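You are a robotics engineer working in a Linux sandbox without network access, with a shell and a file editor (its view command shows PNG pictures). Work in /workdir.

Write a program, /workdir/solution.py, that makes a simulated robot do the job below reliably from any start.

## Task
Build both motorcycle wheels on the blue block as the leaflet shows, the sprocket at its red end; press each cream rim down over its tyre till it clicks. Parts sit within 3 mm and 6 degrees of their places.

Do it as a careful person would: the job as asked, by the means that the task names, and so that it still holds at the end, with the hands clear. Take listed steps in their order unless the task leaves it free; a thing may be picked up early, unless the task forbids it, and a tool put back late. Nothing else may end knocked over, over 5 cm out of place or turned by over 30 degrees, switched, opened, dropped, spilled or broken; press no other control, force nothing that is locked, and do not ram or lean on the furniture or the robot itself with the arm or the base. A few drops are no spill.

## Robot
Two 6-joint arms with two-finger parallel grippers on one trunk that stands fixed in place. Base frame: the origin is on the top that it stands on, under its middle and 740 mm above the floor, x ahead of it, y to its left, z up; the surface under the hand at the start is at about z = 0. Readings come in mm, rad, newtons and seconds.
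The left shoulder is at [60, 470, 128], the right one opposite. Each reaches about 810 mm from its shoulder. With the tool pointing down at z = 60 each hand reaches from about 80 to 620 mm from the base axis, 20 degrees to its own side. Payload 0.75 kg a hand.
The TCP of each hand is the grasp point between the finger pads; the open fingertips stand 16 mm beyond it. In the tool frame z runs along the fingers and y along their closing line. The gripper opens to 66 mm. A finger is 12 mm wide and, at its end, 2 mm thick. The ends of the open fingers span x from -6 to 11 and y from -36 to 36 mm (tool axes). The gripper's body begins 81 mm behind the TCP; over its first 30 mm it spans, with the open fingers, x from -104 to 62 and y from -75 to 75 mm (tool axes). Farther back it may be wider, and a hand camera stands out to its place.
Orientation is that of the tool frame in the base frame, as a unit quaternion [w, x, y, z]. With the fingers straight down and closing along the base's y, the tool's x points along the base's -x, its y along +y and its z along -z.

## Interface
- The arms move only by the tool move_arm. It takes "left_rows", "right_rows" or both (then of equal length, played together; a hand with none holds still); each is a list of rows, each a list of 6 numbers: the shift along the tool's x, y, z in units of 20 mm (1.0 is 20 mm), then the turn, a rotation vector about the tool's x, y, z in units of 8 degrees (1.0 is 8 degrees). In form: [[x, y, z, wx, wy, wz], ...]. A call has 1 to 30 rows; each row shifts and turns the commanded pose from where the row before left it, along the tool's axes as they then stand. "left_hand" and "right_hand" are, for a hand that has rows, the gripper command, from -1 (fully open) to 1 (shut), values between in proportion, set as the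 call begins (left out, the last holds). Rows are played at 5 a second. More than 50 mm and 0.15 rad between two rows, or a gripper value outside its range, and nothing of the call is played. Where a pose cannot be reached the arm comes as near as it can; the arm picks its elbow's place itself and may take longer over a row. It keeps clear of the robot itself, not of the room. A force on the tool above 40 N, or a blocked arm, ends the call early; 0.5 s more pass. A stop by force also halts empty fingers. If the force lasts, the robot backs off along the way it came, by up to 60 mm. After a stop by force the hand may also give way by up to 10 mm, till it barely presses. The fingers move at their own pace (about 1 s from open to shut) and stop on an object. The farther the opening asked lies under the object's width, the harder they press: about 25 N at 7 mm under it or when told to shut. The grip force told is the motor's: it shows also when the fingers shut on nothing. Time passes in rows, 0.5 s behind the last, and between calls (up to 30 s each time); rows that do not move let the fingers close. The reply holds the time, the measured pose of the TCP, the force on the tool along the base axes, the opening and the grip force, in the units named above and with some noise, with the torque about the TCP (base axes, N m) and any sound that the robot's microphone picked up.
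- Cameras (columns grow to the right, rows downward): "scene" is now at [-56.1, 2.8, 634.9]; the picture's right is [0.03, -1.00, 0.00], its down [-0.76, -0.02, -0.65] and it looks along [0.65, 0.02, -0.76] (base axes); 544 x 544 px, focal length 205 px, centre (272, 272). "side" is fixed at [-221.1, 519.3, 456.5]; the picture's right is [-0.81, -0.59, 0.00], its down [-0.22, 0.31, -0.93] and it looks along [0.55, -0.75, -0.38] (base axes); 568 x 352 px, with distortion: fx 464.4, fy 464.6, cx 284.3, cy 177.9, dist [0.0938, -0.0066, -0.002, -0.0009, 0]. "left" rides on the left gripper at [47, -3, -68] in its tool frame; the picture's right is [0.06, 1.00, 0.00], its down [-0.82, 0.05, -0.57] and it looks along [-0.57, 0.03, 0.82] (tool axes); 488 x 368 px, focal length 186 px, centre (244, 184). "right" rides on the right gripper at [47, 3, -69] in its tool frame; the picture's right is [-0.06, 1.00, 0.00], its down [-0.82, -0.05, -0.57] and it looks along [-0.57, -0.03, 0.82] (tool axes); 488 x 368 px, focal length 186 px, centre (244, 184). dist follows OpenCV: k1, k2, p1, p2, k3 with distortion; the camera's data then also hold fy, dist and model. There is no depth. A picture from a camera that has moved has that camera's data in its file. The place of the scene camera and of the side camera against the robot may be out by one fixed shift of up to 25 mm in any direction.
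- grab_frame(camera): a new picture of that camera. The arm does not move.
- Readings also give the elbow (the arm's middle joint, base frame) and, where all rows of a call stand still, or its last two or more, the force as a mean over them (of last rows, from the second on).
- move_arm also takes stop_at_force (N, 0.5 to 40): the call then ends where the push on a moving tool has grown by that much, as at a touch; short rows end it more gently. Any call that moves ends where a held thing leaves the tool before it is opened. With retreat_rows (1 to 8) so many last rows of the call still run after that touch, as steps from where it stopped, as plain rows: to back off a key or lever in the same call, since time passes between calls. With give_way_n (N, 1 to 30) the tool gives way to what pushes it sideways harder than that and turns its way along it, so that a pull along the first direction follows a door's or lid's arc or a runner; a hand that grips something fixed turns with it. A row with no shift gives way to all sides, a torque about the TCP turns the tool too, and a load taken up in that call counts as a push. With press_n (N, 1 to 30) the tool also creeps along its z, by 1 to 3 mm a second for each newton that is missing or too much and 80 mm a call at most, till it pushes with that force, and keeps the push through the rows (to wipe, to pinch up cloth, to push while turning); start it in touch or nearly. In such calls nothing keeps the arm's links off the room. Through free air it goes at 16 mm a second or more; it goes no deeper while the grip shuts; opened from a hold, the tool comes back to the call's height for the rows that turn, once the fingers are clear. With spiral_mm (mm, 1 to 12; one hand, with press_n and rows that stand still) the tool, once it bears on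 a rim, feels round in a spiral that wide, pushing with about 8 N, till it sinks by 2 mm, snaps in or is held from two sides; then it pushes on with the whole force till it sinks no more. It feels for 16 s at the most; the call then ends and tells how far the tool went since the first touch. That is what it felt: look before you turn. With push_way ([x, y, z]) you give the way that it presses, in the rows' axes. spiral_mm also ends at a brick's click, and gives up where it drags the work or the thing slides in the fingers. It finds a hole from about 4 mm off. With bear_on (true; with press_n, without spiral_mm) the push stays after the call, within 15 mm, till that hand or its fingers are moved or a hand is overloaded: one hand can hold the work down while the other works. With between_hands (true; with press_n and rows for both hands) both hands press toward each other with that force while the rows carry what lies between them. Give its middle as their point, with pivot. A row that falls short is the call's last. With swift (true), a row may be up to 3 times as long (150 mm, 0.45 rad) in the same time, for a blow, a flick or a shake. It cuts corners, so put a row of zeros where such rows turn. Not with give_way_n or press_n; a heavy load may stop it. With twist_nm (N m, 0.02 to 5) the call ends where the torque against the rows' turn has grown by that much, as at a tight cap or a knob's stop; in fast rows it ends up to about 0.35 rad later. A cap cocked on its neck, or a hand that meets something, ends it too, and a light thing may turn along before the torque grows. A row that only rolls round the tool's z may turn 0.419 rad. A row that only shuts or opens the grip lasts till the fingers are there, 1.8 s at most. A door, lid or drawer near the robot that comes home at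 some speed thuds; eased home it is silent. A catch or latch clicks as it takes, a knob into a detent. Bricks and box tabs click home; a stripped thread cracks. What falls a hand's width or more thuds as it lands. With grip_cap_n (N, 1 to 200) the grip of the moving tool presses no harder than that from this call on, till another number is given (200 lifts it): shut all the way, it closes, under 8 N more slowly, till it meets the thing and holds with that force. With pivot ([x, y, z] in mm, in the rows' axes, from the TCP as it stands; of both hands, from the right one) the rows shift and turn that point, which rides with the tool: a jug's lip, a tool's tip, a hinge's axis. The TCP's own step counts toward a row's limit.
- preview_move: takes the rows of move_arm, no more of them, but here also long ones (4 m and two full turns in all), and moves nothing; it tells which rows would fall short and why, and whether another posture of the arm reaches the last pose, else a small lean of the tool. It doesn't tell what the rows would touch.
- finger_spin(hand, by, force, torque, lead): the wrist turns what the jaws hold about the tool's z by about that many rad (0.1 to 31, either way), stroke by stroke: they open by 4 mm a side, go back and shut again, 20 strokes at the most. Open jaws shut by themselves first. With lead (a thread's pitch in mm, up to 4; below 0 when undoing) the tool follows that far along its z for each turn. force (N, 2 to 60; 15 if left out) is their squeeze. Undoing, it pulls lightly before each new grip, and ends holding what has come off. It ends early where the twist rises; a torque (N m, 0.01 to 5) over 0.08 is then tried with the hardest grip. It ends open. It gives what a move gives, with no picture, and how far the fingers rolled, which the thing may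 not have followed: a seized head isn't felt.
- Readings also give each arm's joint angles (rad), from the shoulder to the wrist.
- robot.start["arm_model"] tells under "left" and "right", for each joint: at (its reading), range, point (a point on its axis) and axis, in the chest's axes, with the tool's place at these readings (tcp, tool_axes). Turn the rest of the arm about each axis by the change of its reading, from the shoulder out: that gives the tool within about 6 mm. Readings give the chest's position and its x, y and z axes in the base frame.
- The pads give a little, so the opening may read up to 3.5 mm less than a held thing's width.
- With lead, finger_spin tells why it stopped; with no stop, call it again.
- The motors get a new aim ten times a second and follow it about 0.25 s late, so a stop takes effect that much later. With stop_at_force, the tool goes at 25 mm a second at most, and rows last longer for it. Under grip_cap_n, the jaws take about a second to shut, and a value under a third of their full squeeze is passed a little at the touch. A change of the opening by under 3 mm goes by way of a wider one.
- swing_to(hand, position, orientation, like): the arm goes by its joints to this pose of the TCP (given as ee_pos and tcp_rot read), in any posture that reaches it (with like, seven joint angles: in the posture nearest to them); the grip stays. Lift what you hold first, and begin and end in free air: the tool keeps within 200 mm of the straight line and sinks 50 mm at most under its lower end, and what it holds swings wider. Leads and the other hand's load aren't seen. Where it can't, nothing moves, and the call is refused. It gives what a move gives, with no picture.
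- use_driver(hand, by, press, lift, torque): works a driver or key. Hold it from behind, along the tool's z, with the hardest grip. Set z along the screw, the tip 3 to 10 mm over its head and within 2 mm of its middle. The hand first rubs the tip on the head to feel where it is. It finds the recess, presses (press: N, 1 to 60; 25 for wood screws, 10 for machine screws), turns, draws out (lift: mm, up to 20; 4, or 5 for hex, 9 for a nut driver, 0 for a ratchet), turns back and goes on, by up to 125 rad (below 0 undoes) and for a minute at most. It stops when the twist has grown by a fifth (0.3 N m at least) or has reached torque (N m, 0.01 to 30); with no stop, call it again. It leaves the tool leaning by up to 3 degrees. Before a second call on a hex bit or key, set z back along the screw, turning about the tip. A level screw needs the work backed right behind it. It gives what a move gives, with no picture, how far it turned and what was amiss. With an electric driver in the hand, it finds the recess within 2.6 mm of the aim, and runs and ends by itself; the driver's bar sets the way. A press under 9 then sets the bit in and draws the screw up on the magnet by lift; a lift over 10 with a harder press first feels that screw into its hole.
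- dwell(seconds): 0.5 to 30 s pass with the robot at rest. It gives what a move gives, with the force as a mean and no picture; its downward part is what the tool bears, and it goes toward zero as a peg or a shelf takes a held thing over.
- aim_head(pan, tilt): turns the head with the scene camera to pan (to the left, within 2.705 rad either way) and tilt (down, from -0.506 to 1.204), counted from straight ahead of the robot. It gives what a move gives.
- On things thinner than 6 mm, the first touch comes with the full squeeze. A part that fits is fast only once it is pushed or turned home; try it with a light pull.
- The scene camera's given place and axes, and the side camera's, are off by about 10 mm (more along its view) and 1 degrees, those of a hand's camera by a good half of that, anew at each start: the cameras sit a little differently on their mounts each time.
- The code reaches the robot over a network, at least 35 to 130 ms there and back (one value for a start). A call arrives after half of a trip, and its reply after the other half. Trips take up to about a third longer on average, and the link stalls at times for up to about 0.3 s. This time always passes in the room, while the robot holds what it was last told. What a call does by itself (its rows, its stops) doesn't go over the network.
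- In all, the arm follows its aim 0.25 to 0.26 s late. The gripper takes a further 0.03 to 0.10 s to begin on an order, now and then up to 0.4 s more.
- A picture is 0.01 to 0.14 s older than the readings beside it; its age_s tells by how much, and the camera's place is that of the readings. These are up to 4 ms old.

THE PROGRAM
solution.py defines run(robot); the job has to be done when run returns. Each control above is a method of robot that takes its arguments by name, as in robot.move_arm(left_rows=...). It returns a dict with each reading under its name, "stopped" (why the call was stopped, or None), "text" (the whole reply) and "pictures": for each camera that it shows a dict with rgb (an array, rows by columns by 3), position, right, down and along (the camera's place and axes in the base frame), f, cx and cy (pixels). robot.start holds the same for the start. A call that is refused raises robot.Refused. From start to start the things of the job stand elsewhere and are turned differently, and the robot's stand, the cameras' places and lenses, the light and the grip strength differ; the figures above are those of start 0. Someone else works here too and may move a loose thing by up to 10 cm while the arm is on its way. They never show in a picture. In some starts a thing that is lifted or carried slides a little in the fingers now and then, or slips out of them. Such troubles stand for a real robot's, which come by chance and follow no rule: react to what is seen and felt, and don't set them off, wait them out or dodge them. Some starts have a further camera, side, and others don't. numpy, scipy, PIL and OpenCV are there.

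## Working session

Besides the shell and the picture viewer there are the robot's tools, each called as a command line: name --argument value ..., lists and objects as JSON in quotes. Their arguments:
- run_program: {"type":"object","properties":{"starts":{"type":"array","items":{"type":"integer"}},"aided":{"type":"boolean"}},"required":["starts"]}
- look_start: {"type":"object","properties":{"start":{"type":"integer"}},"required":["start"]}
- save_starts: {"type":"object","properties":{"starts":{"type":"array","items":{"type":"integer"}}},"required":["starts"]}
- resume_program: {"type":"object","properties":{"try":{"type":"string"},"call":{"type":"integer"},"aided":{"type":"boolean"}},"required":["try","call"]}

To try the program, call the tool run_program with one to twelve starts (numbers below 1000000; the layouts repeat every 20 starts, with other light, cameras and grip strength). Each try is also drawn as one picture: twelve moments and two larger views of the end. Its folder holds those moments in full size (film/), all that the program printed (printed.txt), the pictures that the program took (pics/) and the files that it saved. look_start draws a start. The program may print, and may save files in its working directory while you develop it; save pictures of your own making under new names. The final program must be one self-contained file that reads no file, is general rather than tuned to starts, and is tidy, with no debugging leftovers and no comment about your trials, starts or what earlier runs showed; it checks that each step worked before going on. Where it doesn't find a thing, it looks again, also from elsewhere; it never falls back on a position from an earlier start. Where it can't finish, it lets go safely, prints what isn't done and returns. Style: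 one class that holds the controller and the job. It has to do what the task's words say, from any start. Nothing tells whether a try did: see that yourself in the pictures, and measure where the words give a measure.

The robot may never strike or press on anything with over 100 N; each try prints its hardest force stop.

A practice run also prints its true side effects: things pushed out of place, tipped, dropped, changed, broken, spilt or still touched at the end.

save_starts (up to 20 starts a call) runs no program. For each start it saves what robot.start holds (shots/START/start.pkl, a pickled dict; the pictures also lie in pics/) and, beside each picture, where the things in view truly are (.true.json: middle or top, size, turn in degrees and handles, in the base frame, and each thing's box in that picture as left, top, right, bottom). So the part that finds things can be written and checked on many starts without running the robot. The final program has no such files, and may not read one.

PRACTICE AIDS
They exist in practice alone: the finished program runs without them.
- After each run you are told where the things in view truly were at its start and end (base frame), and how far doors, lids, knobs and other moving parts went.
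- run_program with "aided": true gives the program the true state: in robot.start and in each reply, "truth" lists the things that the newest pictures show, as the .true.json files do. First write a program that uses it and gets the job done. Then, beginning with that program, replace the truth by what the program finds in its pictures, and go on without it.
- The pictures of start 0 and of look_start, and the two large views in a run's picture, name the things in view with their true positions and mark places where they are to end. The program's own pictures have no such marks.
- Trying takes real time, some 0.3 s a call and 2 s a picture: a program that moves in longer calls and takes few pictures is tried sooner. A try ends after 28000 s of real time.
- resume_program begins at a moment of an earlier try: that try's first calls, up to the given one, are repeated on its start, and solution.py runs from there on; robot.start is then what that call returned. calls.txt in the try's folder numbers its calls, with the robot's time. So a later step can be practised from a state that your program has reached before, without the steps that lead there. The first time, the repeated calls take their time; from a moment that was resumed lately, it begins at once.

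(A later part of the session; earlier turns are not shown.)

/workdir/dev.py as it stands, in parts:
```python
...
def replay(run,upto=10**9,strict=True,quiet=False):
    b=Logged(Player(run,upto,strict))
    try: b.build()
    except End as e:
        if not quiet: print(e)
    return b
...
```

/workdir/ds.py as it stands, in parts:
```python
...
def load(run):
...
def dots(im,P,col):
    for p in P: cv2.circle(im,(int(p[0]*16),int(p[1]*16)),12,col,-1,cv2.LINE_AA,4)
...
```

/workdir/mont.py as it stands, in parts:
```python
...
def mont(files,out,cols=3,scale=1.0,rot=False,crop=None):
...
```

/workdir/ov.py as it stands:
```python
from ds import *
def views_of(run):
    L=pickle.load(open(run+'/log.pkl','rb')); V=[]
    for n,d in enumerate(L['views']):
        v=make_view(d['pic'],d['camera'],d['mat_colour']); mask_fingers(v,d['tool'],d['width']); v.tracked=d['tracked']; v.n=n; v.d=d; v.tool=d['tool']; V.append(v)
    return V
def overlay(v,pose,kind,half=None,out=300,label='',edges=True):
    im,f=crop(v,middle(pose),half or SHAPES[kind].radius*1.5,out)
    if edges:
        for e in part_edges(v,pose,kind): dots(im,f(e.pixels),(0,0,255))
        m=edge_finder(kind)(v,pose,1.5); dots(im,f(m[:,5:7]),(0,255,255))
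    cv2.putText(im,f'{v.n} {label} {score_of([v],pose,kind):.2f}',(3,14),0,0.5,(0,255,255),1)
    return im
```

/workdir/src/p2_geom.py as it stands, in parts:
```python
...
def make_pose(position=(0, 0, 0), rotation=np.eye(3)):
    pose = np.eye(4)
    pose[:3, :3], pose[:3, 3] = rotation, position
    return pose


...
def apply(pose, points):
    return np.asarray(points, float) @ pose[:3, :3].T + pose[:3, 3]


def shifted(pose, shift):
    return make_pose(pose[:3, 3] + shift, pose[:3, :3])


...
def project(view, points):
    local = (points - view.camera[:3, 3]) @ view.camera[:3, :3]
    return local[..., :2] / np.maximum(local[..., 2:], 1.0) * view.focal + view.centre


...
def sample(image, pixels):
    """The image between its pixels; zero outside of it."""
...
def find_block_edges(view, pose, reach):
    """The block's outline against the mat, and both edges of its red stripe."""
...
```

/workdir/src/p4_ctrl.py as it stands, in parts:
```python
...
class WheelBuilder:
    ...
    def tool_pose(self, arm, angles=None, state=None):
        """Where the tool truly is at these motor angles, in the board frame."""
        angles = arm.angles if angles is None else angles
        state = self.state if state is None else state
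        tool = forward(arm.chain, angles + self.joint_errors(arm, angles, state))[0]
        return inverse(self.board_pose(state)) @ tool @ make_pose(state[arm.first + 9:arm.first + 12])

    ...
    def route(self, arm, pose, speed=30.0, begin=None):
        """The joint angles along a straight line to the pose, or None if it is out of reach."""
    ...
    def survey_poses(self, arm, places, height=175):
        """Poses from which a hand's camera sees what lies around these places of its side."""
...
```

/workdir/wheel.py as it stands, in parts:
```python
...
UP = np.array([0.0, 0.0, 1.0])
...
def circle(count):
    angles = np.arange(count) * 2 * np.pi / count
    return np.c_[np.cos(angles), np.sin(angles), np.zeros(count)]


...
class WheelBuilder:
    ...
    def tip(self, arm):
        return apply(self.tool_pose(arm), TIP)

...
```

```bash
sub(f,"TRACE=['pick','mount','put_down','thread','lower','settle','check_load','sight_part','let_go','survey','plan_job','bring_over','press','inspect','recover','search','find_block']","TRACE=['pick','mount','put_down','thread','lower','settle','check_load','sight_part','let_go','plan_job','bring_over','press','is_seated','recover','search','find_block','click_rim','push_home']")
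sub(f,"big=name in('pick','mount','put_down','survey','press','recover','search')","big=name in('pick','mount','put_down','press','recover','search','click_rim')")
sub(f,"a[0].name if a else ''","getattr(a[0],'name',a[0]) if a else ''")
sub(f,"s.say('->',r)","s.say('->',name,bool(r))")
sub(f,"s.say(name,r,'held'","s.say(name,r and 'sc %.2f blk %d'%(score_of([r],r.tool@h,a[0].load),r.shows_block),'held'")
sub(f,"        elif name in('inspect','find_block'): s.say(name,r)","""        elif name=='is_seated':
            seat=make_pose(s.pin(a[2],a[3])); p=fit_part([a[0]],a[1],seat,[2,2,0.3,0.1,0.1,0.1],(4,2.5,1.5,1.5)); s.say(name,r,p[:3,3]-seat[:3,3],tilt_of(p),score_of([a[0]],p,a[1]))
        elif name in('find_block','thread','push_home'): s.say(name,r)""")
sub(f,"[(p.kind,middle(p.pose).round().astype(int).tolist()) for p in s.parts]","' '.join('%s(%d,%d,%d)'%(p.kind[:2],*middle(p.pose).round()) for p in s.parts)")
sub(f,"            try: r=getattr(s.r,name)(**k)\n","            t=time.monotonic()\n            try: r=getattr(s.r,name)(**k); r['real']=time.monotonic()-t\n")
sub(f,"('t','text','pictures','truth','stopped')","('t','text','pictures','truth','stopped','real')")
sub(f,"pickle.dump(dict(views=s.views,plays=s.plays,truth=s.robot.start.get('truth')),open('log.pkl','wb'))","pickle.dump(dict(views=s.views,plays=s.plays,truth=s.robot.start.get('truth')),open('log.pkl','wb'))")
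E
python3 build.py; cat > t5.py <<'E'
from ov import *
import time
V=views_of('runs/018_start0')
print([v.n for v in V if v.tracked and not mat_fits(v,np.eye(4))])
for i in (15,16,17,18,19,20,31,32):
    p=fit_part([V[i]],'sprocket',make_pose([-72,-30,18]),[2,2,2,.05,.05,.05],(5,3,2.5,1.5,1.5)); print(i,p[:3,3],tilt_of(p),score_of([V[i]],p,'sprocket'),score_of([V[i]],make_pose([-72,-30,18]),'sprocket'))
class R: start=pickle.load(open('shots/0/start.pkl','rb'))
b=WheelBuilder(R); out=[]
t=time.time()
for v in V:
    b.block=level_pose(30.2,0.2,0); r=b.track_block(v); e=b.block[:2,3]-[30.2,.2]
    b.block=level_pose(-40,60,0.3); b.block_doubt=np.diag([.3,.3,.003])**2; r2=b.track_block(v); e2=np.linalg.norm(b.block[:2,3]-[30.2,.2]); b.block_doubt=np.diag([.3,.3,.003])**2
    out.append('%d:%s%d/%d(%.0f)'%(v.n,v.d['tag'][0],r,r2,e2 if r2 else 0))
    if np.abs(e).max()>0.6: print('off',v.n,e)
print(' '.join(out),time.time()-t)
for k in range(20):
    st=pickle.load(open(f'shots/{k}/start.pkl','rb')); p=st['pictures']['scene']
    print(k,locate_box(make_view(p,given_camera(p)),'mat',BOARD_HALF,MAT_Z,range(-30,31,2)),end='; ')
E
python3 t5.py
```

```text
[]
15 [-72.09 -29.97  18.43] 0.9665401342008625 0.8395061728395061 0.8048780487804879
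16 [-72.37 -30.49  18.93] 0.8559408599155842 0.7625000000000001 0.7875000000000001
17 [-72.36 -31.5   21.12] 0.756461462679387 0.8205128205128205 0.5897435897435898
18 [-72.38 -31.06  20.15] 0.2574414989934417 0.8481012658227848 0.7974683544303798
19 [-72.14 -30.78  19.03] 0.6608558647142668 0.7926829268292683 0.6707317073170732
20 [-72.32 -30.64  20.82] 0.785810721229886 0.7236842105263158 0.6266666666666667
31 [-71.32 -29.54  17.84] 1.7621535775274124 0.8765432098765432 0.7195121951219512
32 [-72.07 -29.5   18.27] 1.7902056458125193 0.8923076923076924 0.7272727272727273
0:g1/1(0) 1:g1/1(0) 2:g0/0(0) 3:g1/1(0) 4:g1/1(0) 5:g1/0(0) 6:p1/1(0) 7:s0/0(0) 8:s0/0(0) 9:p0/0(0) 10:c1/1(0) 11:c1/1(0) 12:c1/1(0) 13:l1/1(0) 14:p1/1(0) 15:s1/1(0) 16:s0/0(0) 17:p1/1(0) 18:s1/1(0) 19:s1/1(0) 20:p1/1(0) 21:s1/1(0) 22:s1/1(0) 23:p1/1(0) 24:s1/1(0) 25:s1/1(0) 26:p1/1(0) 27:s1/1(0) 28:s0/0(0) 29:p1/1(0) 30:s1/1(0) 31:s1/1(0) 32:p1/0(0) 33:c1/1(0) 34:c1/1(0) 35:c1/1(0) 36:l1/1(0) 37:p0/0(0) 38:s0/0(0) 39:s0/0(0) 40:p0/0(0) 41:c1/1(0) 42:c1/1(0) 43:c1/0(0) 44:l1/1(0) 45:p1/0(0) 46:s0/0(0) 47:s0/0(0) 48:p0/0(0) 49:c1/0(0) 50:c0/0(0) 51:l1/0(0) 52:p0/0(0) 53:s0/0(0) 54:s0/0(0) 55:p0/0(0) 56:c1/1(0) 57:c1/1(0) 58:c1/1(0) 59:l1/1(0) 60:p0/0(0) 61:s0/0(0) 62:s0/0(0) 63:p0/0(0) 64:c1/0(0) 65:c1/1(0) 66:c1/0(0) 67:l1/1(0) 68:p0/0(0) 69:s0/0(0) 70:s0/0(0) 71:p0/0(0) 72:c1/1(0) 73:c0/0(0) 74:c0/0(0) 75:l1/0(0) 76:p0/0(0) 77:s0/0(0) 78:s0/0(0) 79:p0/0(0) 80:s0/0(0) 81:s0/0(0) 82:p0/0(0) 83:s0/0(0) 84:s0/0(0) 85:p0/0(0) 86:c1/0(0) 87:c1/0(0) 88:c1/0(0) 89:l1/0(0) 90:p1/1(1) 91:s1/1(1) 92:s0/0(0) 93:p0/0(0) 94:c1/0(0) 95:c1/0(0) 96:c1/0(0) 97:l1/0(0) 23.89617085456848
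0 [328. -44.   0.]; 1 [316.  16.   0.]; 2 [232. -40.   0.]; 3 [280.   0.   0.]; 4 [272. -40.   0.]; 5 [240. -44.   0.]; 6 [276.  56.   0.]; 7 [220. -52.   0.]; 8 [328. -60.   0.]; 9 [336. -36.   0.]; 10 [316.  52.   0.]; 11 [336. -52.   0.]; 12 [348. -40.   0.]; 13 [224. -24.   0.]; 14 [236.   -60.    -0.03]; 15 [288.  52.   0.]; 16 [232. -60.   0.]; 17 [324. -60.   0.]; 18 [216. -72.   0.]; 19 [356.   -60.    -0.03]; 
```

```bash
cd /workdir; python3 -c "
import dev
b=dev.replay('runs/018_start0',strict=False,upto=26); print('\n'.join(b.lines))"
```

```text
end
  27.8 c14   v1   view get_ready tracked True [ 4.03 10.73  4.74]
  27.8 c14   v2   view get_ready tracked True [ 0.86 -2.91  1.04]
  46.5 c22   v4   view get_ready tracked True [-2.92 10.53  3.6 ]
  46.5 c22   v6   plan_job ('right', ('drum', 'front', 29.2), np.float64(2.3)) co(13,250,6) co(47,144,21) sp(-72,-30,24) dr(-72,38,25) ty(-119,-207,15) ty(23,-227,14) ri(-126,-70,18) ri(-59,-109,19)
  46.5 c22   v6   pick right drum[-72.01  38.02  24.71] tilt 2
```

run_program --starts '[1,2,3,4]'

```text
start 1: the program ran to its end; ended at 631 s after 451 calls; force stops 0; side effects: none; picture: runs/019_start1/film.png
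truly, at the start (base frame, mm): brake drum middle [253.0, 38.0, 23.0], turned -90.0 degrees; chain sprocket middle [253.0, -30.0, 23.0], turned -90.0 degrees; grey wheel core middle [431.0, 249.0, 5.0], turned 18.0 degrees; treaded tyre middle [416.0, -157.0, 24.0], turned -131.0 degrees; grey wheel core middle [269.0, 188.0, 16.0], turned -143.0 degrees; treaded tyre middle [270.0, -202.0, 21.0], turned 17.0 degrees; cream wheel rim middle [180.0, 187.0, 12.0], turned 48.0 degrees; cream wheel rim middle [163.0, -148.0, 6.0], turned -143.0 degrees; wheel block middle [355.0, 0.0, 34.0], turned -90.0 degrees; wheel project board middle [325.0, 0.0, 12.0], turned -90.0 degrees; wheel leaflet middle [596.0, -22.0, 133.0], turned -92.0 degrees
truly, at the end (base frame, mm): brake drum middle [355.0, 44.0, 34.0], turned -91.0 degrees; chain sprocket middle [355.0, -43.0, 34.0], turned -90.0 degrees; grey wheel core middle [355.0, -43.0, 43.0], turned 19.0 degrees; treaded tyre middle [356.0, 44.0, 46.0], turned 149.0 degrees; grey wheel core middle [355.0, 44.0, 43.0], turned -143.0 degrees; treaded tyre middle [355.0, -44.0, 46.0], turned 18.0 degrees; cream wheel rim middle [355.0, 44.0, 55.0], turned 47.0 degrees; cream wheel rim middle [355.0, -43.0, 55.0], turned -144.0 degrees; red tape gun middle [369.0, -556.0, 29.0], turned 10.0 degrees; address label middle [360.0, -740.0, 75.0], turned -90.0 degrees; brown carton left top flap middle [215.0, -745.0, 9.0], turned to 0.0 degrees (shut 90.0, open 0.0); label feeder middle [386.0, -740.0, 38.0], turned -90.0 degrees; brown carton left wall middle [125.0, -745.0, 9.0], turned to 2.0 degrees (shut 90.0, open 0.0); brown carton front top flap middle [219.0, -780.0, 2.0], turned to 0.0 degrees (shut 90.0, open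 0.0)
truly, parts that move: brown carton left top flap turns from 90 (shut) to 0 (open) degrees: 0 at the start, 0 to 0 on the way, 0 at the end; brown carton left wall turns from 90 (shut) to 0 (open) degrees: 2 at the start, 2 to 2 on the way, 2 at the end; brown carton front top flap turns from 90 (shut) to 0 (open) degrees: 0 at the start, 0 to 0 on the way, 0 at the end
Both wheels are built and have clicked.

start 2: the program ran to its end; ended at 722 s after 477 calls; force stops 0; side effects: none; picture: runs/019_start2/film.png
truly, at the start (base frame, mm): brake drum middle [153.0, -12.0, 23.0], turned -90.0 degrees; chain sprocket middle [153.0, -80.0, 23.0], turned -90.0 degrees; grey wheel core middle [242.0, 85.0, 16.0], turned 147.0 degrees; treaded tyre middle [321.0, -231.0, 21.0], turned -108.0 degrees; grey wheel core middle [344.0, 184.0, 12.0], turned -8.0 degrees; treaded tyre middle [197.0, -258.0, 22.0], turned 13.0 degrees; cream wheel rim middle [221.0, 196.0, 6.0], turned -129.0 degrees; cream wheel rim middle [39.0, -175.0, 6.0], turned 23.0 degrees; wheel leaflet middle [508.0, -23.0, 133.0], turned -89.0 degrees; wheel block middle [255.0, -50.0, 34.0], turned -90.0 degrees; wheel project board middle [225.0, -50.0, 12.0], turned -90.0 degrees
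truly, at the end (base frame, mm): brake drum middle [255.0, -6.0, 34.0], turned -99.0 degrees; chain sprocket middle [255.0, -94.0, 34.0], turned -90.0 degrees; grey wheel core middle [255.0, -6.0, 43.0], turned 147.0 degrees; treaded tyre middle [255.0, -6.0, 46.0], turned -147.0 degrees; grey wheel core middle [255.0, -94.0, 43.0], turned -37.0 degrees; treaded tyre middle [255.0, -94.0, 46.0], turned 14.0 degrees; cream wheel rim middle [255.0, -6.0, 55.0], turned -129.0 degrees; cream wheel rim middle [255.0, -94.0, 55.0], turned -28.0 degrees; red tape gun middle [269.0, -606.0, 29.0], turned 10.0 degrees; wheel block middle [255.0, -50.0, 34.0], turned -90.0 degrees; wheel project board middle [225.0, -50.0, 12.0], turned -90.0 degrees; address label middle [260.0, -790.0, 75.0], turned -90.0 degrees; label feeder middle [286.0, -790.0, 38.0], turned -90.0 degrees
truly, parts that move: brown carton left top flap turns from 90 (shut) to 0 (open) degrees: 0 at the start, 0 to 0 on the way, 0 at the end; brown carton left wall turns from 90 (shut) to 0 (open) degrees: 2 at the start, 2 to 2 on the way, 2 at the end; brown carton front top flap turns from 90 (shut) to 0 (open) degrees: 0 at the start, 0 to 0 on the way, 0 at the end
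Not done: the rim is not on the front pin; the front rim has not clicked.

start 3: the program ran to its end; ended at 465 s after 306 calls; force stops 0; side effects: none; picture: runs/019_start3/film.png
truly, at the start (base frame, mm): brake drum middle [203.0, 38.0, 23.0], turned -90.0 degrees; chain sprocket middle [203.0, -30.0, 23.0], turned -90.0 degrees; grey wheel core middle [389.0, -122.0, 16.0], turned 65.0 degrees; treaded tyre middle [359.0, -248.0, 11.0], turned 86.0 degrees; grey wheel core middle [241.0, 259.0, 5.0], turned -84.0 degrees; treaded tyre middle [109.0, -109.0, 6.0], turned -128.0 degrees; cream wheel rim middle [153.0, 113.0, 17.0], turned -64.0 degrees; cream wheel rim middle [222.0, -94.0, 17.0], turned -77.0 degrees; wheel block middle [305.0, 0.0, 34.0], turned -90.0 degrees; wheel project board middle [275.0, 0.0, 12.0], turned -90.0 degrees; wheel leaflet middle [555.0, 45.0, 133.0], turned -88.0 degrees
truly, at the end (base frame, mm): brake drum middle [305.0, 44.0, 34.0], turned -92.0 degrees; chain sprocket middle [305.0, -43.0, 34.0], turned -90.0 degrees; grey wheel core middle [305.0, -44.0, 43.0], turned 65.0 degrees; treaded tyre middle [305.0, -44.0, 46.0], turned 85.0 degrees; grey wheel core middle [305.0, 44.0, 43.0], turned -88.0 degrees; treaded tyre middle [304.0, 51.0, 50.0], turned -167.0 degrees; cream wheel rim middle [153.0, 113.0, 17.0], turned -64.0 degrees; cream wheel rim middle [222.0, -94.0, 17.0], turned -77.0 degrees; red tape gun middle [319.0, -556.0, 29.0], turned 10.0 degrees; address label middle [310.0, -740.0, 75.0], turned -90.0 degrees; label feeder middle [336.0, -740.0, 38.0], turned -90.0 degrees; brown carton left top flap middle [165.0, -745.0, 9.0], turned to 0.0 degrees (shut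 90.0, open 0.0); brown carton left wall middle [75.0, -745.0, 9.0], turned to 2.0 degrees (shut 90.0, open 0.0); brown carton front top flap middle [169.0, -780.0, 2.0], turned to 0.0 degrees (shut 90.0, open 0.0)
truly, parts that move: brown carton left top flap turns from 90 (shut) to 0 (open) degrees: 0 at the start, 0 to 0 on the way, 0 at the end; brown carton left wall turns from 90 (shut) to 0 (open) degrees: 2 at the start, 2 to 2 on the way, 2 at the end; brown carton front top flap turns from 90 (shut) to 0 (open) degrees: 0 at the start, 0 to 0 on the way, 0 at the end
Not done: the tyre is not on the front pin; the rim is not on the front pin; the rim is not on the rear pin; the front rim has not clicked; the rear rim has not clicked.

start 4: the program ran to its end; ended at 833 s after 560 calls; force stops 0; side effects: none; picture: runs/019_start4/film.png
truly, at the start (base frame, mm): brake drum middle [203.0, -12.0, 23.0], turned -90.0 degrees; chain sprocket middle [203.0, -80.0, 23.0], turned -90.0 degrees; grey wheel core middle [345.0, 110.0, 23.0], turned -90.0 degrees; treaded tyre middle [280.0, -188.0, 21.0], turned 101.0 degrees; grey wheel core middle [240.0, 81.0, 16.0], turned -4.0 degrees; treaded tyre middle [300.0, -307.0, 6.0], turned 95.0 degrees; cream wheel rim middle [308.0, 194.0, 6.0], turned 129.0 degrees; cream wheel rim middle [134.0, -169.0, 13.0], turned -19.0 degrees; wheel block middle [305.0, -50.0, 34.0], turned -90.0 degrees; wheel leaflet middle [534.0, -123.0, 133.0], turned -89.0 degrees; wheel project board middle [275.0, -50.0, 12.0], turned -90.0 degrees
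truly, at the end (base frame, mm): brake drum middle [305.0, -5.0, 34.0], turned -99.0 degrees; chain sprocket middle [305.0, -94.0, 34.0], turned -90.0 degrees; grey wheel core middle [305.0, -94.0, 43.0], turned -146.0 degrees; treaded tyre middle [305.0, -94.0, 46.0], turned 101.0 degrees; grey wheel core middle [305.0, -6.0, 43.0], turned -3.0 degrees; treaded tyre middle [305.0, -5.0, 46.0], turned 95.0 degrees; cream wheel rim middle [305.0, -6.0, 55.0], turned 129.0 degrees; cream wheel rim middle [305.0, -94.0, 55.0], turned -141.0 degrees; red tape gun middle [319.0, -606.0, 29.0], turned 10.0 degrees; wheel block middle [305.0, -50.0, 34.0], turned -90.0 degrees; wheel leaflet middle [534.0, -123.0, 133.0], turned -89.0 degrees; wheel project board middle [275.0, -50.0, 12.0], turned -90.0 degrees; address label middle [310.0, -790.0, 75.0], turned -90.0 degrees; label feeder middle [336.0, -790.0, 38.0], turned -90.0 degrees
truly, parts that move: brown carton left top flap turns from 90 (shut) to 0 (open) degrees: 0 at the start, 0 to 0 on the way, 0 at the end; brown carton left wall turns from 90 (shut) to 0 (open) degrees: 2 at the start, 2 to 2 on the way, 2 at the end
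Not done: the rim is not on the front pin; the front rim has not clicked.
```

```bash
cd /workdir; cat > tr.sh <<'E'
#!/bin/bash
# compact trace: only the notable lines
for d in "$@"; do echo "== $d"; grep -E "pick |mount |!!|is_seated|False|None|recover|search|put_down|click_rim|find_block" $d/trace.txt | grep -v "\-> recover" | cut -c1-150; done
E
chmod +x tr.sh; ./tr.sh runs/019_start{1,2,3,4}
```

```text
== runs/019_start1
  49.8 c22   v6   pick left drum[-72.12  38.22  23.96] tilt 1
  80.2 c38   v10  -> pick True
  80.2 c38   v10  mount left front
 111.0 c65   v13    is_seated True [ 0.29 -0.08 -0.03] 0.38 0.95
 111.0 c65   v13  -> mount True
 111.0 c65   v13  pick right sprocket[-72.04 -29.83  24.23] tilt 1
 141.0 c85   v17  -> pick True
 141.0 c85   v17  mount right rear
 173.3 c113  v20    is_seated True [0.35 0.18 0.08] 0.99 0.82
 173.3 c113  v20  -> mount True
 173.3 c113  v20  pick left core[-56.08 188.56  16.95] tilt 0
 201.9 c131  v24  -> pick True
 201.9 c131  v24  mount left front
 236.7 c162  v27    is_seated True [-0.16  0.13 -0.09] 0.32 0.95
 236.7 c162  v27  -> mount True
 236.7 c162  v27  pick left core[106.42 249.93   5.12] tilt 3
 247.2 c168  v29    view sight_part tracked False [ 0.  0. -0.]
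 253.8 c175  v30    view sight_part tracked False [ 0.  0. -0.]
 261.1 c182  v31    view pick tracked True [-0.3   8.44  0.72]
 265.1 c184  v31  -> pick True
 265.1 c184  v31  mount left rear
 265.1 c184  v31  -> mount False
 265.1 c184  v31  recover left
 265.1 c184  v31    put_down left
 286.4 c199  v33    -> put_down True
 286.4 c199  v33  pick right core[-111.14   -0.44   16.66] tilt 0
 316.1 c216  v37  -> pick True
 316.1 c216  v37  mount right rear
 351.4 c248  v40    is_seated True [-0.12  0.23  0.18] 0.65 0.99
 351.4 c248  v40  -> mount True
 351.4 c248  v40  pick right tyre[ -54.62 -202.42   20.51] tilt 7
 378.7 c269  v44  -> pick True
 378.7 c269  v44  mount right rear
 405.1 c291  v47    is_seated True [-0.09 -0.68 -0.04] 1.45 0.83
 405.1 c291  v47  -> mount True
 405.1 c291  v47  pick right tyre[  91.54 -157.29   23.65] tilt 1
 429.9 c309  v51  -> pick True
 429.9 c309  v51  mount right front
 429.9 c309  v51  -> mount False
 429.9 c309  v51  recover right
 429.9 c309  v51    put_down right
 454.5 c322  v53    -> put_down True
 454.5 c322  v53  pick left tyre[-198.62  -38.45    5.53] tilt 0
 483.4 c339  v57  -> pick True
 483.4 c339  v57  mount left front
 504.1 c357  v60    is_seated True [-0.63 -0.42 -0.01] 1.33 0.85
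 504.1 c357  v60  -> mount True
 504.1 c357  v60  pick left rim[-144.77  187.61   12.38] tilt 19
 530.8 c375  v64  -> pick True
 530.8 c375  v64  mount left front
 550.8 c392  v66    !! None {'heard': 'snap'}
 560.1 c399  v67    is_seated True [ 0.47 -0.57  0.08] 4.1 0.82
 560.1 c399  v67  -> mount True
 560.1 c399  v67  click_rim front
 560.1 c399  v67  -> click_rim False
 560.1 c399  v67  pick right rim[-162.48 -148.26    6.04] tilt 0
 587.9 c416  v71  -> pick True
 587.9 c416  v71  mount right rear
 612.2 c439  v73    !! None {'heard': 'snap'}
 626.0 c450  v74    is_seated True [-0.31  0.43 -0.11] 0.26 0.98
 626.0 c450  v74  -> mount True
 626.0 c450  v74  click_rim rear
 626.0 c450  v74  -> click_rim False
== runs/019_start2
  51.6 c22   v6   pick right drum[-72.15  38.31  23.68] tilt 3
  82.6 c38   v10  -> pick True
  82.6 c38   v10  mount right front
 119.5 c69   v13    is_seated True [0.   0.18 0.12] 2.17 0.91
 119.5 c69   v13  -> mount True
 119.5 c69   v13  pick right sprocket[-72.   -29.91  24.13] tilt 2
 143.4 c86   v17  -> pick True
 143.4 c86   v17  mount right rear
 169.7 c107  v20    is_seated True [-0.2  -0.    0.07] 0.44 0.84
 169.7 c107  v20  -> mount True
 169.7 c107  v20  pick left core[ 17.2  135.61  16.9 ] tilt 1
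 205.1 c129  v24  -> pick True
 205.1 c129  v24  mount left front
 237.5 c155  v27    is_seated True [-0.05 -0.17 -0.05] 0.47 0.92
 237.5 c155  v27  -> mount True
 237.5 c155  v27  pick left core[119.51 234.17  12.72] tilt 17
 276.1 c181  v31  -> pick True
 276.1 c181  v31  mount left rear
 323.5 c218  v34    is_seated True [-0.25 -0.62 -0.06] 2.02 0.8
 323.5 c218  v34  -> mount True
 323.5 c218  v34  pick right tyre[ -28.32 -208.15   20.5 ] tilt 10
 362.4 c243  v38  -> pick True
 362.4 c243  v38  mount right rear
 382.8 c259  v41    is_seated True [-0.62  0.19 -0.06] 0.85 0.85
 382.8 c259  v41  -> mount True
 382.8 c259  v41  pick right tyre[  96.99 -181.     19.48] tilt 8
 409.4 c278  v45  -> pick True
 409.4 c278  v45  mount right front
 437.7 c300  v48    is_seated True [-0.52 -0.21 -0.05] 1.34 0.74
 437.7 c300  v48  -> mount True
 437.7 c300  v48  pick right rim[-186.7  -124.9     5.77] tilt 0
 468.9 c320  v52  -> pick True
 468.9 c320  v52  mount right rear
 477.4 c324  v54    find_block True
 484.2 c328  v56    find_block True
 491.0 c332  v58    find_block True
 497.9 c336  v60    find_block True
 497.9 c336  v60  -> mount False
 497.9 c336  v60  recover right
 497.9 c336  v60    put_down right
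 521.0 c352  v62    -> put_down True
 521.0 c352  v62  pick right rim[-49.36  80.91  16.98] tilt 0
 548.1 c370  v66  -> pick True
 548.1 c370  v66  mount right rear
 562.9 c383  v68    !! None {'heard': 'snap'}
 572.9 c390  v69    is_seated True [-0.1   0.25 -0.05] 0.47 0.98
 572.9 c390  v69  -> mount True
 572.9 c390  v69  click_rim rear
 572.9 c390  v69  -> click_rim False
 572.9 c390  v69  pick left rim[ -3.81 246.81   5.9 ] tilt 0
 599.5 c406  v73  -> pick True
 599.5 c406  v73  mount left front
 613.8 c418  v75    !! None {'heard': 'snap'}
 627.9 c428  v76    is_seated False [ 1.14 -1.92  0.11] 3.97 0.38
 629.7 c430  v77    is_seated False [ 2.02 -2.17  0.09] 4.08 0.4
 629.7 c430  v77  -> mount False
 629.7 c430  v77  recover left
 631.9 c432  v78  plan_job None 
 631.9 c432  v78  search [('rim', 'front', 49.2)]
 636.0 c434  v79    plan_job None 
 639.6 c436  v80    plan_job None 
 643.5 c438  v81    plan_job None 
 652.2 c441  v82    plan_job None 
 655.4 c443  v83    plan_job None 
 659.6 c445  v84    plan_job None 
 662.7 c447  v85    plan_job None 
 666.0 c449  v86    plan_job None 
 669.3 c451  v87    plan_job None 
 672.2 c453  v88    plan_job None 
 675.2 c455  v89    plan_job None 
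 678.4 c457  v90    plan_job None 
 682.2 c459  v91    plan_job None 
 686.2 c461  v92    plan_job None 
 696.7 c464  v93    plan_job None 
 700.0 c466  v94    plan_job None 
 704.0 c468  v95    plan_job None 
 707.3 c470  v96    plan_job None 
 711.0 c472  v97    plan_job None 
 714.2 c474  v98    plan_job None 
 717.4 c476  v99    plan_job None 
 717.4 c476  v99  -> search False
== runs/019_start3
  47.1 c22   v6   pick left drum[-72.16  38.23  23.97] tilt 1
  85.4 c44   v10  -> pick True
  85.4 c44   v10  mount left front
 107.6 c63   v13    is_seated True [0.14 0.17 0.05] 1.77 0.89
 107.6 c63   v13  -> mount True
 107.6 c63   v13  pick right sprocket[-72.11 -29.89  24.23] tilt 1
 135.6 c81   v17  -> pick True
 135.6 c81   v17  mount right rear
 163.1 c105  v20    is_seated True [-0.11 -0.    0.04] 3.84 0.84
 163.1 c105  v20  -> mount True
 163.1 c105  v20  pick left core[-33.95 259.89   5.75] tilt 2
 191.6 c123  v24  -> pick True
 191.6 c123  v24  mount left front
 217.3 c145  v27    is_seated True [-0.06  0.2  -0.01] 0.23 0.95
 217.3 c145  v27  -> mount True
 217.3 c145  v27  pick right core[ 114.31 -122.1    16.76] tilt 1
 249.5 c166  v31  -> pick True
 249.5 c166  v31  mount right rear
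 277.8 c191  v34    is_seated True [0.11 0.32 0.18] 0.68 0.99
 277.8 c191  v34  -> mount True
 277.8 c191  v34  pick right tyre[  84.21 -248.46   10.12] tilt 11
 303.6 c211  v38  -> pick True
 303.6 c211  v38  mount right rear
 327.5 c232  v41    is_seated True [ 0.01 -0.1  -0.08] 0.17 0.87
 327.5 c232  v41  -> mount True
 327.5 c232  v41  pick right tyre[-166.3  -109.02    5.97] tilt 0
 349.7 c248  v45  -> pick True
 349.7 c248  v45  mount right front
 354.4 c250  v46    find_block False
 354.4 c250  v46  -> mount False
 354.4 c250  v46  recover right
 363.7 c259  v47  plan_job None ri(-122,113,17) ri(-53,-94,17)
 363.7 c259  v47  search [('tyre', 'front', 40.2)]
 368.5 c261  v48    plan_job None ri(-122,113,17) ri(-53,-94,17)
 373.1 c263  v49    plan_job None ri(-122,113,17) ri(-53,-94,17)
 377.6 c265  v50    plan_job None ri(-122,113,17) ri(-53,-94,17)
 386.9 c268  v51    plan_job None ri(-122,113,17) ri(-53,-94,17)
 391.1 c270  v52    plan_job None ri(-122,113,17) ri(-53,-94,17)
 395.0 c272  v53    plan_job None ri(-122,113,17) ri(-53,-94,17)
 398.6 c274  v54    plan_job None ri(-122,113,17) ri(-53,-94,17)
 402.5 c276  v55    plan_job None ri(-122,113,17) ri(-53,-94,17)
 406.2 c278  v56    plan_job None ri(-122,113,17) ri(-53,-94,17)
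 409.7 c280  v57    plan_job None ri(-122,113,17) ri(-53,-94,17)
 413.6 c282  v58    plan_job None ri(-122,113,17) ri(-53,-94,17)
 417.3 c284  v59    plan_job None ri(-122,113,17) ri(-53,-94,17)
 421.1 c286  v60    plan_job None ri(-122,114,17) ri(-53,-94,17)
 424.8 c288  v61    plan_job None ri(-122,114,17) ri(-53,-94,17)
 435.8 c291  v62    plan_job None ri(-122,113,17) ri(-53,-94,17)
 439.0 c293  v63    plan_job None ri(-122,113,17) ri(-53,-94,17)
 442.6 c295  v64    plan_job None ri(-122,113,17) ri(-53,-94,17) ri(215,-152,10)
 445.7 c297  v65    plan_job None ri(-122,113,17) ri(-53,-94,17) ri(215,-152,10)
 449.0 c299  v66    plan_job None ri(-122,113,17) ri(-53,-94,17) ri(215,-152,10)
 452.7 c301  v67    plan_job None ri(-122,113,17) ri(-53,-94,17) ri(215,-152,10)
 455.7 c303  v68    plan_job None ri(-122,113,17) ri(-53,-94,17) ri(215,-152,10)
 460.1 c305  v69    plan_job None ri(-122,114,17) ri(-53,-94,17) ri(215,-152,10)
 460.1 c305  v69  -> search False
== runs/019_start4
  49.4 c22   v6   pick right drum[-72.13  38.24  23.97] tilt 3
  80.1 c38   v10  -> pick True
  80.1 c38   v10  mount right front
 104.4 c58   v13    is_seated True [0.33 0.54 0.08] 1.5 0.93
 104.4 c58   v13  -> mount True
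 104.4 c58   v13  pick right sprocket[-72.05 -29.93  24.21] tilt 2
 126.8 c74   v17  -> pick True
 126.8 c74   v17  mount right rear
 152.9 c96   v20    is_seated True [ 0.15 -0.25  0.07] 3.17 0.86
 152.9 c96   v20  -> mount True
 152.9 c96   v20  pick left core[-34.99 131.46  16.97] tilt 0
 183.1 c115  v24  -> pick True
 183.1 c115  v24  mount left front
 221.7 c148  v27    is_seated True [ 0.36 -0.13 -0.01] 0.26 0.96
 221.7 c148  v27  -> mount True
 221.7 c148  v27  pick right core[ 70.31 160.48  22.95] tilt 3
 257.6 c171  v31  -> pick True
 257.6 c171  v31  mount right rear
 267.4 c175  v33    find_block True
 293.0 c194  v36    is_seated True [-0.33  0.54  0.17] 0.48 0.96
 293.0 c194  v36  -> mount True
 293.0 c194  v36  pick right tyre[   5.53 -138.42   20.37] tilt 8
 315.6 c210  v40  -> pick True
 315.6 c210  v40  mount right rear
 339.9 c232  v43    is_seated True [-0.29 -0.32 -0.07] 0.51 0.86
 339.9 c232  v43  -> mount True
 339.9 c232  v43  pick right tyre[  25.21 -257.47    6.03] tilt 0
 362.4 c248  v47  -> pick True
 362.4 c248  v47  mount right front
 394.2 c275  v50    is_seated True [ 0.44  0.17 -0.08] 0.68 0.85
 394.2 c275  v50  -> mount True
 394.2 c275  v50  pick right rim[-141.3  -119.01   13.06] tilt 22
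 424.3 c295  v54  -> pick True
 424.3 c295  v54  mount right rear
 435.1 c300  v56    find_block True
 442.6 c304  v58    find_block True
 450.0 c308  v60    find_block True
 457.4 c312  v62    find_block True
 457.4 c312  v62  -> mount False
 457.4 c312  v62  recover right
 457.4 c312  v62    put_down right
 479.8 c327  v64    -> put_down True
 479.8 c327  v64  pick right rim[-110.31   11.31   16.67] tilt 0
 505.2 c344  v68  -> pick True
 505.2 c344  v68  mount right front
 512.2 c348  v70    find_block True
 518.1 c352  v72    find_block True
 525.2 c357  v74    find_block True
 531.0 c361  v76    find_block True
 531.0 c361  v76  -> mount False
 531.0 c361  v76  recover right
 531.0 c361  v76    put_down right
 553.8 c376  v78    -> put_down True
 553.8 c376  v78  pick right rim[-110.23    9.6    16.76] tilt 0
 578.3 c393  v82  -> pick True
 578.3 c393  v82  mount right front
 585.3 c397  v84    find_block True
 591.0 c401  v86    find_block True
 596.8 c405  v88    find_block True
 603.8 c410  v90    find_block True
 603.8 c410  v90  -> mount False
 603.8 c410  v90  recover right
 603.8 c410  v90    put_down right
 626.0 c425  v92    -> put_down True
 626.0 c425  v92  pick right rim[-109.69   10.94   16.58] tilt 0
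 650.6 c443  v96  -> pick True
 650.6 c443  v96  mount right rear
 665.0 c457  v98    !! None {'heard': 'snap'}
 673.8 c463  v99    is_seated True [-0.08 -0.09 -0.04] 0.4 0.99
 673.8 c463  v99  -> mount True
 673.8 c463  v99  click_rim rear
 673.8 c463  v99  -> click_rim False
 673.8 c463  v99  pick left rim[ 33.32 244.78   5.99] tilt 0
 706.9 c487  v103 -> pick True
 706.9 c487  v103 mount left front
 725.0 c503  v105   !! None {'heard': 'snap'}
 733.5 c509  v106   is_seated False [ 0.89 -2.5   0.16] 4.29 0.51
 735.1 c511  v107   is_seated False [ 1.5  -3.1   0.02] 2.43 0.53
 735.1 c511  v107 -> mount False
 735.1 c511  v107 recover left
 737.1 c513  v108 plan_job None 
 737.1 c513  v108 search [('rim', 'front', 49.2)]
 741.2 c515  v109   plan_job None 
 744.9 c517  v110   plan_job None 
 749.5 c519  v111   plan_job None 
 758.1 c522  v112   plan_job None 
 761.1 c524  v113   plan_job None 
 765.8 c526  v114   plan_job None 
 768.6 c528  v115   plan_job None 
 772.2 c530  v116   plan_job None 
 775.5 c532  v117   plan_job None 
 778.2 c534  v118   plan_job None 
 781.2 c536  v119   plan_job None 
 784.4 c538  v120   plan_job None 
 787.7 c540  v121   plan_job None 
 791.6 c542  v122   plan_job None 
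 802.5 c545  v123   plan_job None 
 806.3 c547  v124   plan_job None 
 810.5 c549  v125   plan_job None 
 813.7 c551  v126   plan_job None 
 816.8 c553  v127   plan_job None 
 820.2 c555  v128   plan_job None 
 823.4 c557  v129   plan_job None 
 827.0 c559  v130   plan_job None 
 827.0 c559  v130 -> search False
```

```bash
cd /workdir; grep -A14 "349.7 c248  v45  mount" runs/019_start3/trace.txt | cut -c1-170; grep -A22 "599.5 c406  v73  mount" runs/019_start2/trace.txt | cut -c1-170; cat > t6.py <<'E'
from ov import *
ims=[]
for run,idx in (('runs/019_start3',(44,45,46)),('runs/019_start2',(52,53,74,75,76)),('runs/019_start4',(105,))):
    V=views_of(run)
    for i in idx:
        im=np.ascontiguousarray(V[i].rgb[...,::-1]).astype(np.uint8); v=V[i]
        m=find_block_edges(v,v.d['block'],1.5); dots(im,m[:,5:7],(0,255,255))
        cv2.putText(im,f'{run[-1]} {i} {v.tracked} {len(m)}',(3,14),0,0.5,(0,255,255),1); ims.append(im)
mont(ims,'v/a.png',cols=3)
E
python3 t6.py
```

```text
 349.7 c248  v45  mount right front
 354.4 c250  v46    check_load sc 0.92 blk 0 held [-0.08 -0.11  2.32] [0.64 0.11] w 59.5 block [0.67 0.1 ] 0.05
 354.4 c250  v46    find_block False
 354.4 c250  v46  -> mount False
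 354.4 c250  v46  recover right
 360.4 c256  v46    lower n=6 100.67 miss [  -0.17    1.07 -100.67] z 100.67
 363.7 c259  v47  -> recover False
 363.7 c259  v47  plan_job None ri(-122,113,17) ri(-53,-94,17)
 363.7 c259  v47  search [('tyre', 'front', 40.2)]
 368.5 c261  v48    plan_job None ri(-122,113,17) ri(-53,-94,17)
 373.1 c263  v49    plan_job None ri(-122,113,17) ri(-53,-94,17)
 377.6 c265  v50    plan_job None ri(-122,113,17) ri(-53,-94,17)
 386.9 c268  v51    plan_job None ri(-122,113,17) ri(-53,-94,17)
 391.1 c270  v52    plan_job None ri(-122,113,17) ri(-53,-94,17)
 395.0 c272  v53    plan_job None ri(-122,113,17) ri(-53,-94,17)
 599.5 c406  v73  mount left front
 603.2 c408  v74    check_load sc 0.95 blk 1 held [ 0.18  0.24 10.49] [ 0.82 -0.58] w 11.0 block [0.37 0.03] -0.01
 607.2 c411  v74    settle n=2 True miss [-0.53  0.04  0.1 ] z 59.4
 607.2 c412  v75    check_load sc 0.96 blk 1 held [ 0.26  0.23 10.31] [ 0.56 -0.51] w 11.0 block [0.37 0.04] -0.01
 607.2 c412  v75    settle n=0 True miss [-0.32 -0.07 -0.55] z 59.55
 612.7 c417  v75    lower n=5 -0.88 miss [ 0.34 -0.68  0.88] z 52.12
 612.7 c417  v75    thread True
 613.8 c418  v75    !! None {'heard': 'snap'}
 618.0 c422  v75    lower n=5 0.55 miss [ 0.07 -0.04 -0.55] z 48.75
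 618.0 c422  v75    push_home True
 618.0 c422  v75    press left
 619.1 c423  v75    -> press True
 627.9 c428  v76    is_seated False [ 1.14 -1.92  0.11] 3.97 0.38
 629.7 c430  v77    is_seated False [ 2.02 -2.17  0.09] 4.08 0.4
 629.7 c430  v77  -> mount False
 629.7 c430  v77  recover left
 631.9 c432  v78  -> recover False
 631.9 c432  v78  plan_job None 
 631.9 c432  v78  search [('rim', 'front', 49.2)]
 636.0 c434  v79    plan_job None 
 639.6 c436  v80    plan_job None 
 643.5 c438  v81    plan_job None 
 652.2 c441  v82    plan_job None 
```

View /workdir/v/a.png

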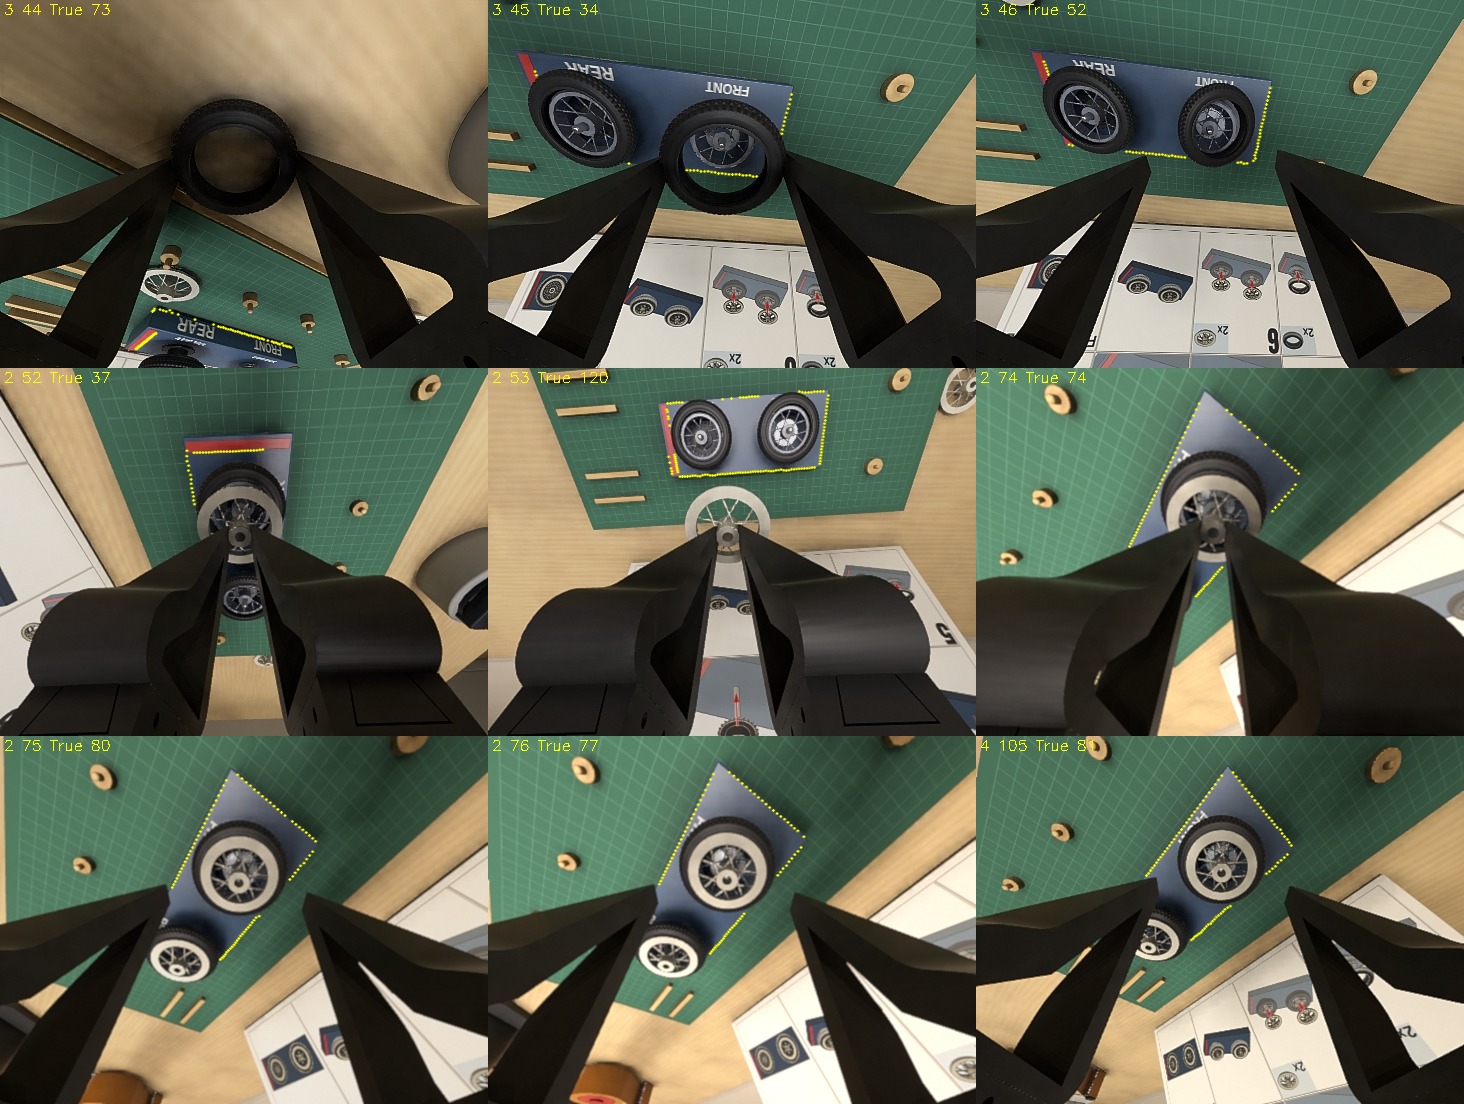

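```bash
cd /workdir; cat > t7.py <<'E'
from ov import *
import dev
b=dev.replay('runs/019_start3',upto=250)
arm=b.arms['right']
print(b.lines[-3:])
print(arm.angles,b.tip(arm),b.tool_pose(arm))
for p in b.survey_poses(arm,((90,20),(110,100),(20,60))): print(p[:3,3],b.route(arm,p) is not None)
print('rise',b.route(arm,shifted(b.tool_pose(arm),UP*3)) is not None, arm.chain.limits.T)
L=pickle.load(open('runs/019_start3/log.pkl','rb'))
for p in L['plays']:
    if 246<=p['call']<=260: print(p['call'],p['by'],p['n'],p['tip'],p['a1'],p['stopped'])
for run,idx in (('runs/019_start2',(70,73,74,75,76,68)),('runs/019_start4',(105,98)),('runs/019_start1',(66,73))):
    V=views_of(run)
    for i in idx:
        v=V[i]
        for pose in [make_pose([30,s*44,49.2]) for s in (1,-1)]+([v.tool@v.d['held']] if v.d['load'] else []):
            px=project(v,apply(pose,circle(24)*20.7+UP*5.1)); px=px[sample(v.free,px)>.9]
            if len(px)>8: print(run[-1],i,v.d['hand'],pose[:3,3],'cyan,blue,light,part',np.array([np.median(sample(x,px)) for x in (v.cyan,v.blue,v.light,v.masks['part'])]),v.mat_colour)
E
python3 t7.py
```

```text
end
[' 354.4 c250  v46    find_block False', ' 354.4 c250  v46  -> mount False', ' 354.4 c250  v46  recover right']
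[1.11 0.98 0.41 0.02 1.78 0.96] [29.07 46.6  80.89] [[-0.99 -0.16 -0.03 32.3 ]
 [-0.16  0.99 -0.   47.1 ]
 [ 0.03  0.   -1.   97.4 ]
 [ 0.    0.    0.    1.  ]]
[ 78.72 -44.1  184.94] True
[ 115.57 -100.    190.89] True
[ 25.57 -60.   190.89] True
rise False [[-3.05 -1.82  0.03 -3.05 -1.83 -3.05]
 [ 3.05  1.22  3.11  3.05  2.2   3.05]]
247 follow 6 [-166.03 -111.14   13.85] [1.42 0.23 1.97 0.   0.98 0.74] None
248 follow 4 [-166.64 -112.03   84.57] [1.42 0.11 1.86 0.   1.21 0.75] None
249 follow 18 [29.58 45.45 79.24] [1.11 0.98 0.41 0.02 1.78 0.96] None
251 nudge 1 [29.75 47.21 78.88] [1.11 1.01 0.36 0.02 1.81 0.96] None
252 nudge 1 [28.97 47.05 81.19] [1.11 1.02 0.35 0.03 1.82 0.96] None
253 nudge 1 [29.66 46.92 87.07] [1.11 1.02 0.31 0.03 1.84 0.96] None
254 nudge 1 [29.47 46.34 92.68] [1.11 1.03 0.27 0.03 1.87 0.96] None
255 nudge 1 [29.22 45.83 98.59] [1.11 1.05 0.22 0.03 1.9  0.96] None
256 nudge 1 [ 29.23  45.51 102.99] [1.11 1.04 0.21 0.03 1.91 0.97] None
257 set_opening 0 [ 29.23  45.84 103.2 ] [1.11 1.05 0.21 0.03 1.91 0.97] None
258 set_opening 0 [ 29.25  45.95 103.19] [1.11 1.05 0.21 0.03 1.91 0.97] None
260 follow 16 [ -19.66 -160.61  179.14] [0.91 0.1  1.57 0.14 1.59 0.91] None
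2 70 left [30.  44.  49.2] cyan,blue,light,part [-0.39  0.19 -0.64  1.  ] [ 0.37 -0.24  4.84]
2 73 left [30.  44.  49.2] cyan,blue,light,part [-0.44  0.12 -0.34  1.  ] [ 0.38 -0.23  4.85]
2 73 left [29.61 43.67 69.6 ] cyan,blue,light,part [-0.45  0.11  0.2   1.  ] [ 0.38 -0.23  4.85]
2 74 left [30.  44.  49.2] cyan,blue,light,part [-0.44  0.12  0.16  1.  ] [ 0.37 -0.23  4.93]
2 74 left [30.75 44.04 59.36] cyan,blue,light,part [-0.44  0.11  0.21  1.  ] [ 0.37 -0.23  4.93]
2 75 left [30.  44.  49.2] cyan,blue,light,part [-0.45  0.11  0.43  1.  ] [ 0.38 -0.23  4.77]
2 75 left [ 30.  -44.   49.2] cyan,blue,light,part [-0.42  0.14  0.67  1.  ] [ 0.38 -0.23  4.77]
2 76 left [30.  44.  49.2] cyan,blue,light,part [-0.44  0.11  0.39  1.  ] [ 0.37 -0.23  4.89]
2 76 left [ 30.  -44.   49.2] cyan,blue,light,part [-0.38  0.14  0.66  1.  ] [ 0.37 -0.23  4.89]
2 68 right [30.  44.  49.2] cyan,blue,light,part [-0.42  0.22 -0.75  1.  ] [ 0.4  -0.2   4.76]
2 68 right [ 30.  -44.   49.2] cyan,blue,light,part [-0.45  0.1   0.34  1.  ] [ 0.4  -0.2   4.76]
4 105 left [30.  44.  49.2] cyan,blue,light,part [-0.44  0.11  0.46  1.  ] [ 0.38 -0.23  4.72]
4 105 left [ 30.  -44.   49.2] cyan,blue,light,part [-0.44  0.11  0.62  1.  ] [ 0.38 -0.23  4.72]
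4 98 right [30.  44.  49.2] cyan,blue,light,part [-0.43  0.21 -0.65  1.  ] [ 0.27 -0.28  4.54]
4 98 right [ 30.  -44.   49.2] cyan,blue,light,part [-0.45  0.1   0.43  1.  ] [ 0.27 -0.28  4.54]
1 66 left [30.  44.  49.2] cyan,blue,light,part [-0.45  0.11  0.41  1.  ] [ 0.44 -0.2   4.78]
1 66 left [ 30.  -44.   49.2] cyan,blue,light,part [-0.41  0.23 -0.66  1.  ] [ 0.44 -0.2   4.78]
1 73 right [30.  44.  49.2] cyan,blue,light,part [-0.45  0.1   0.59  1.  ] [ 0.4 -0.2  4.7]
1 73 right [ 30.  -44.   49.2] cyan,blue,light,part [-0.45  0.09  0.35  1.  ] [ 0.4 -0.2  4.7]
```

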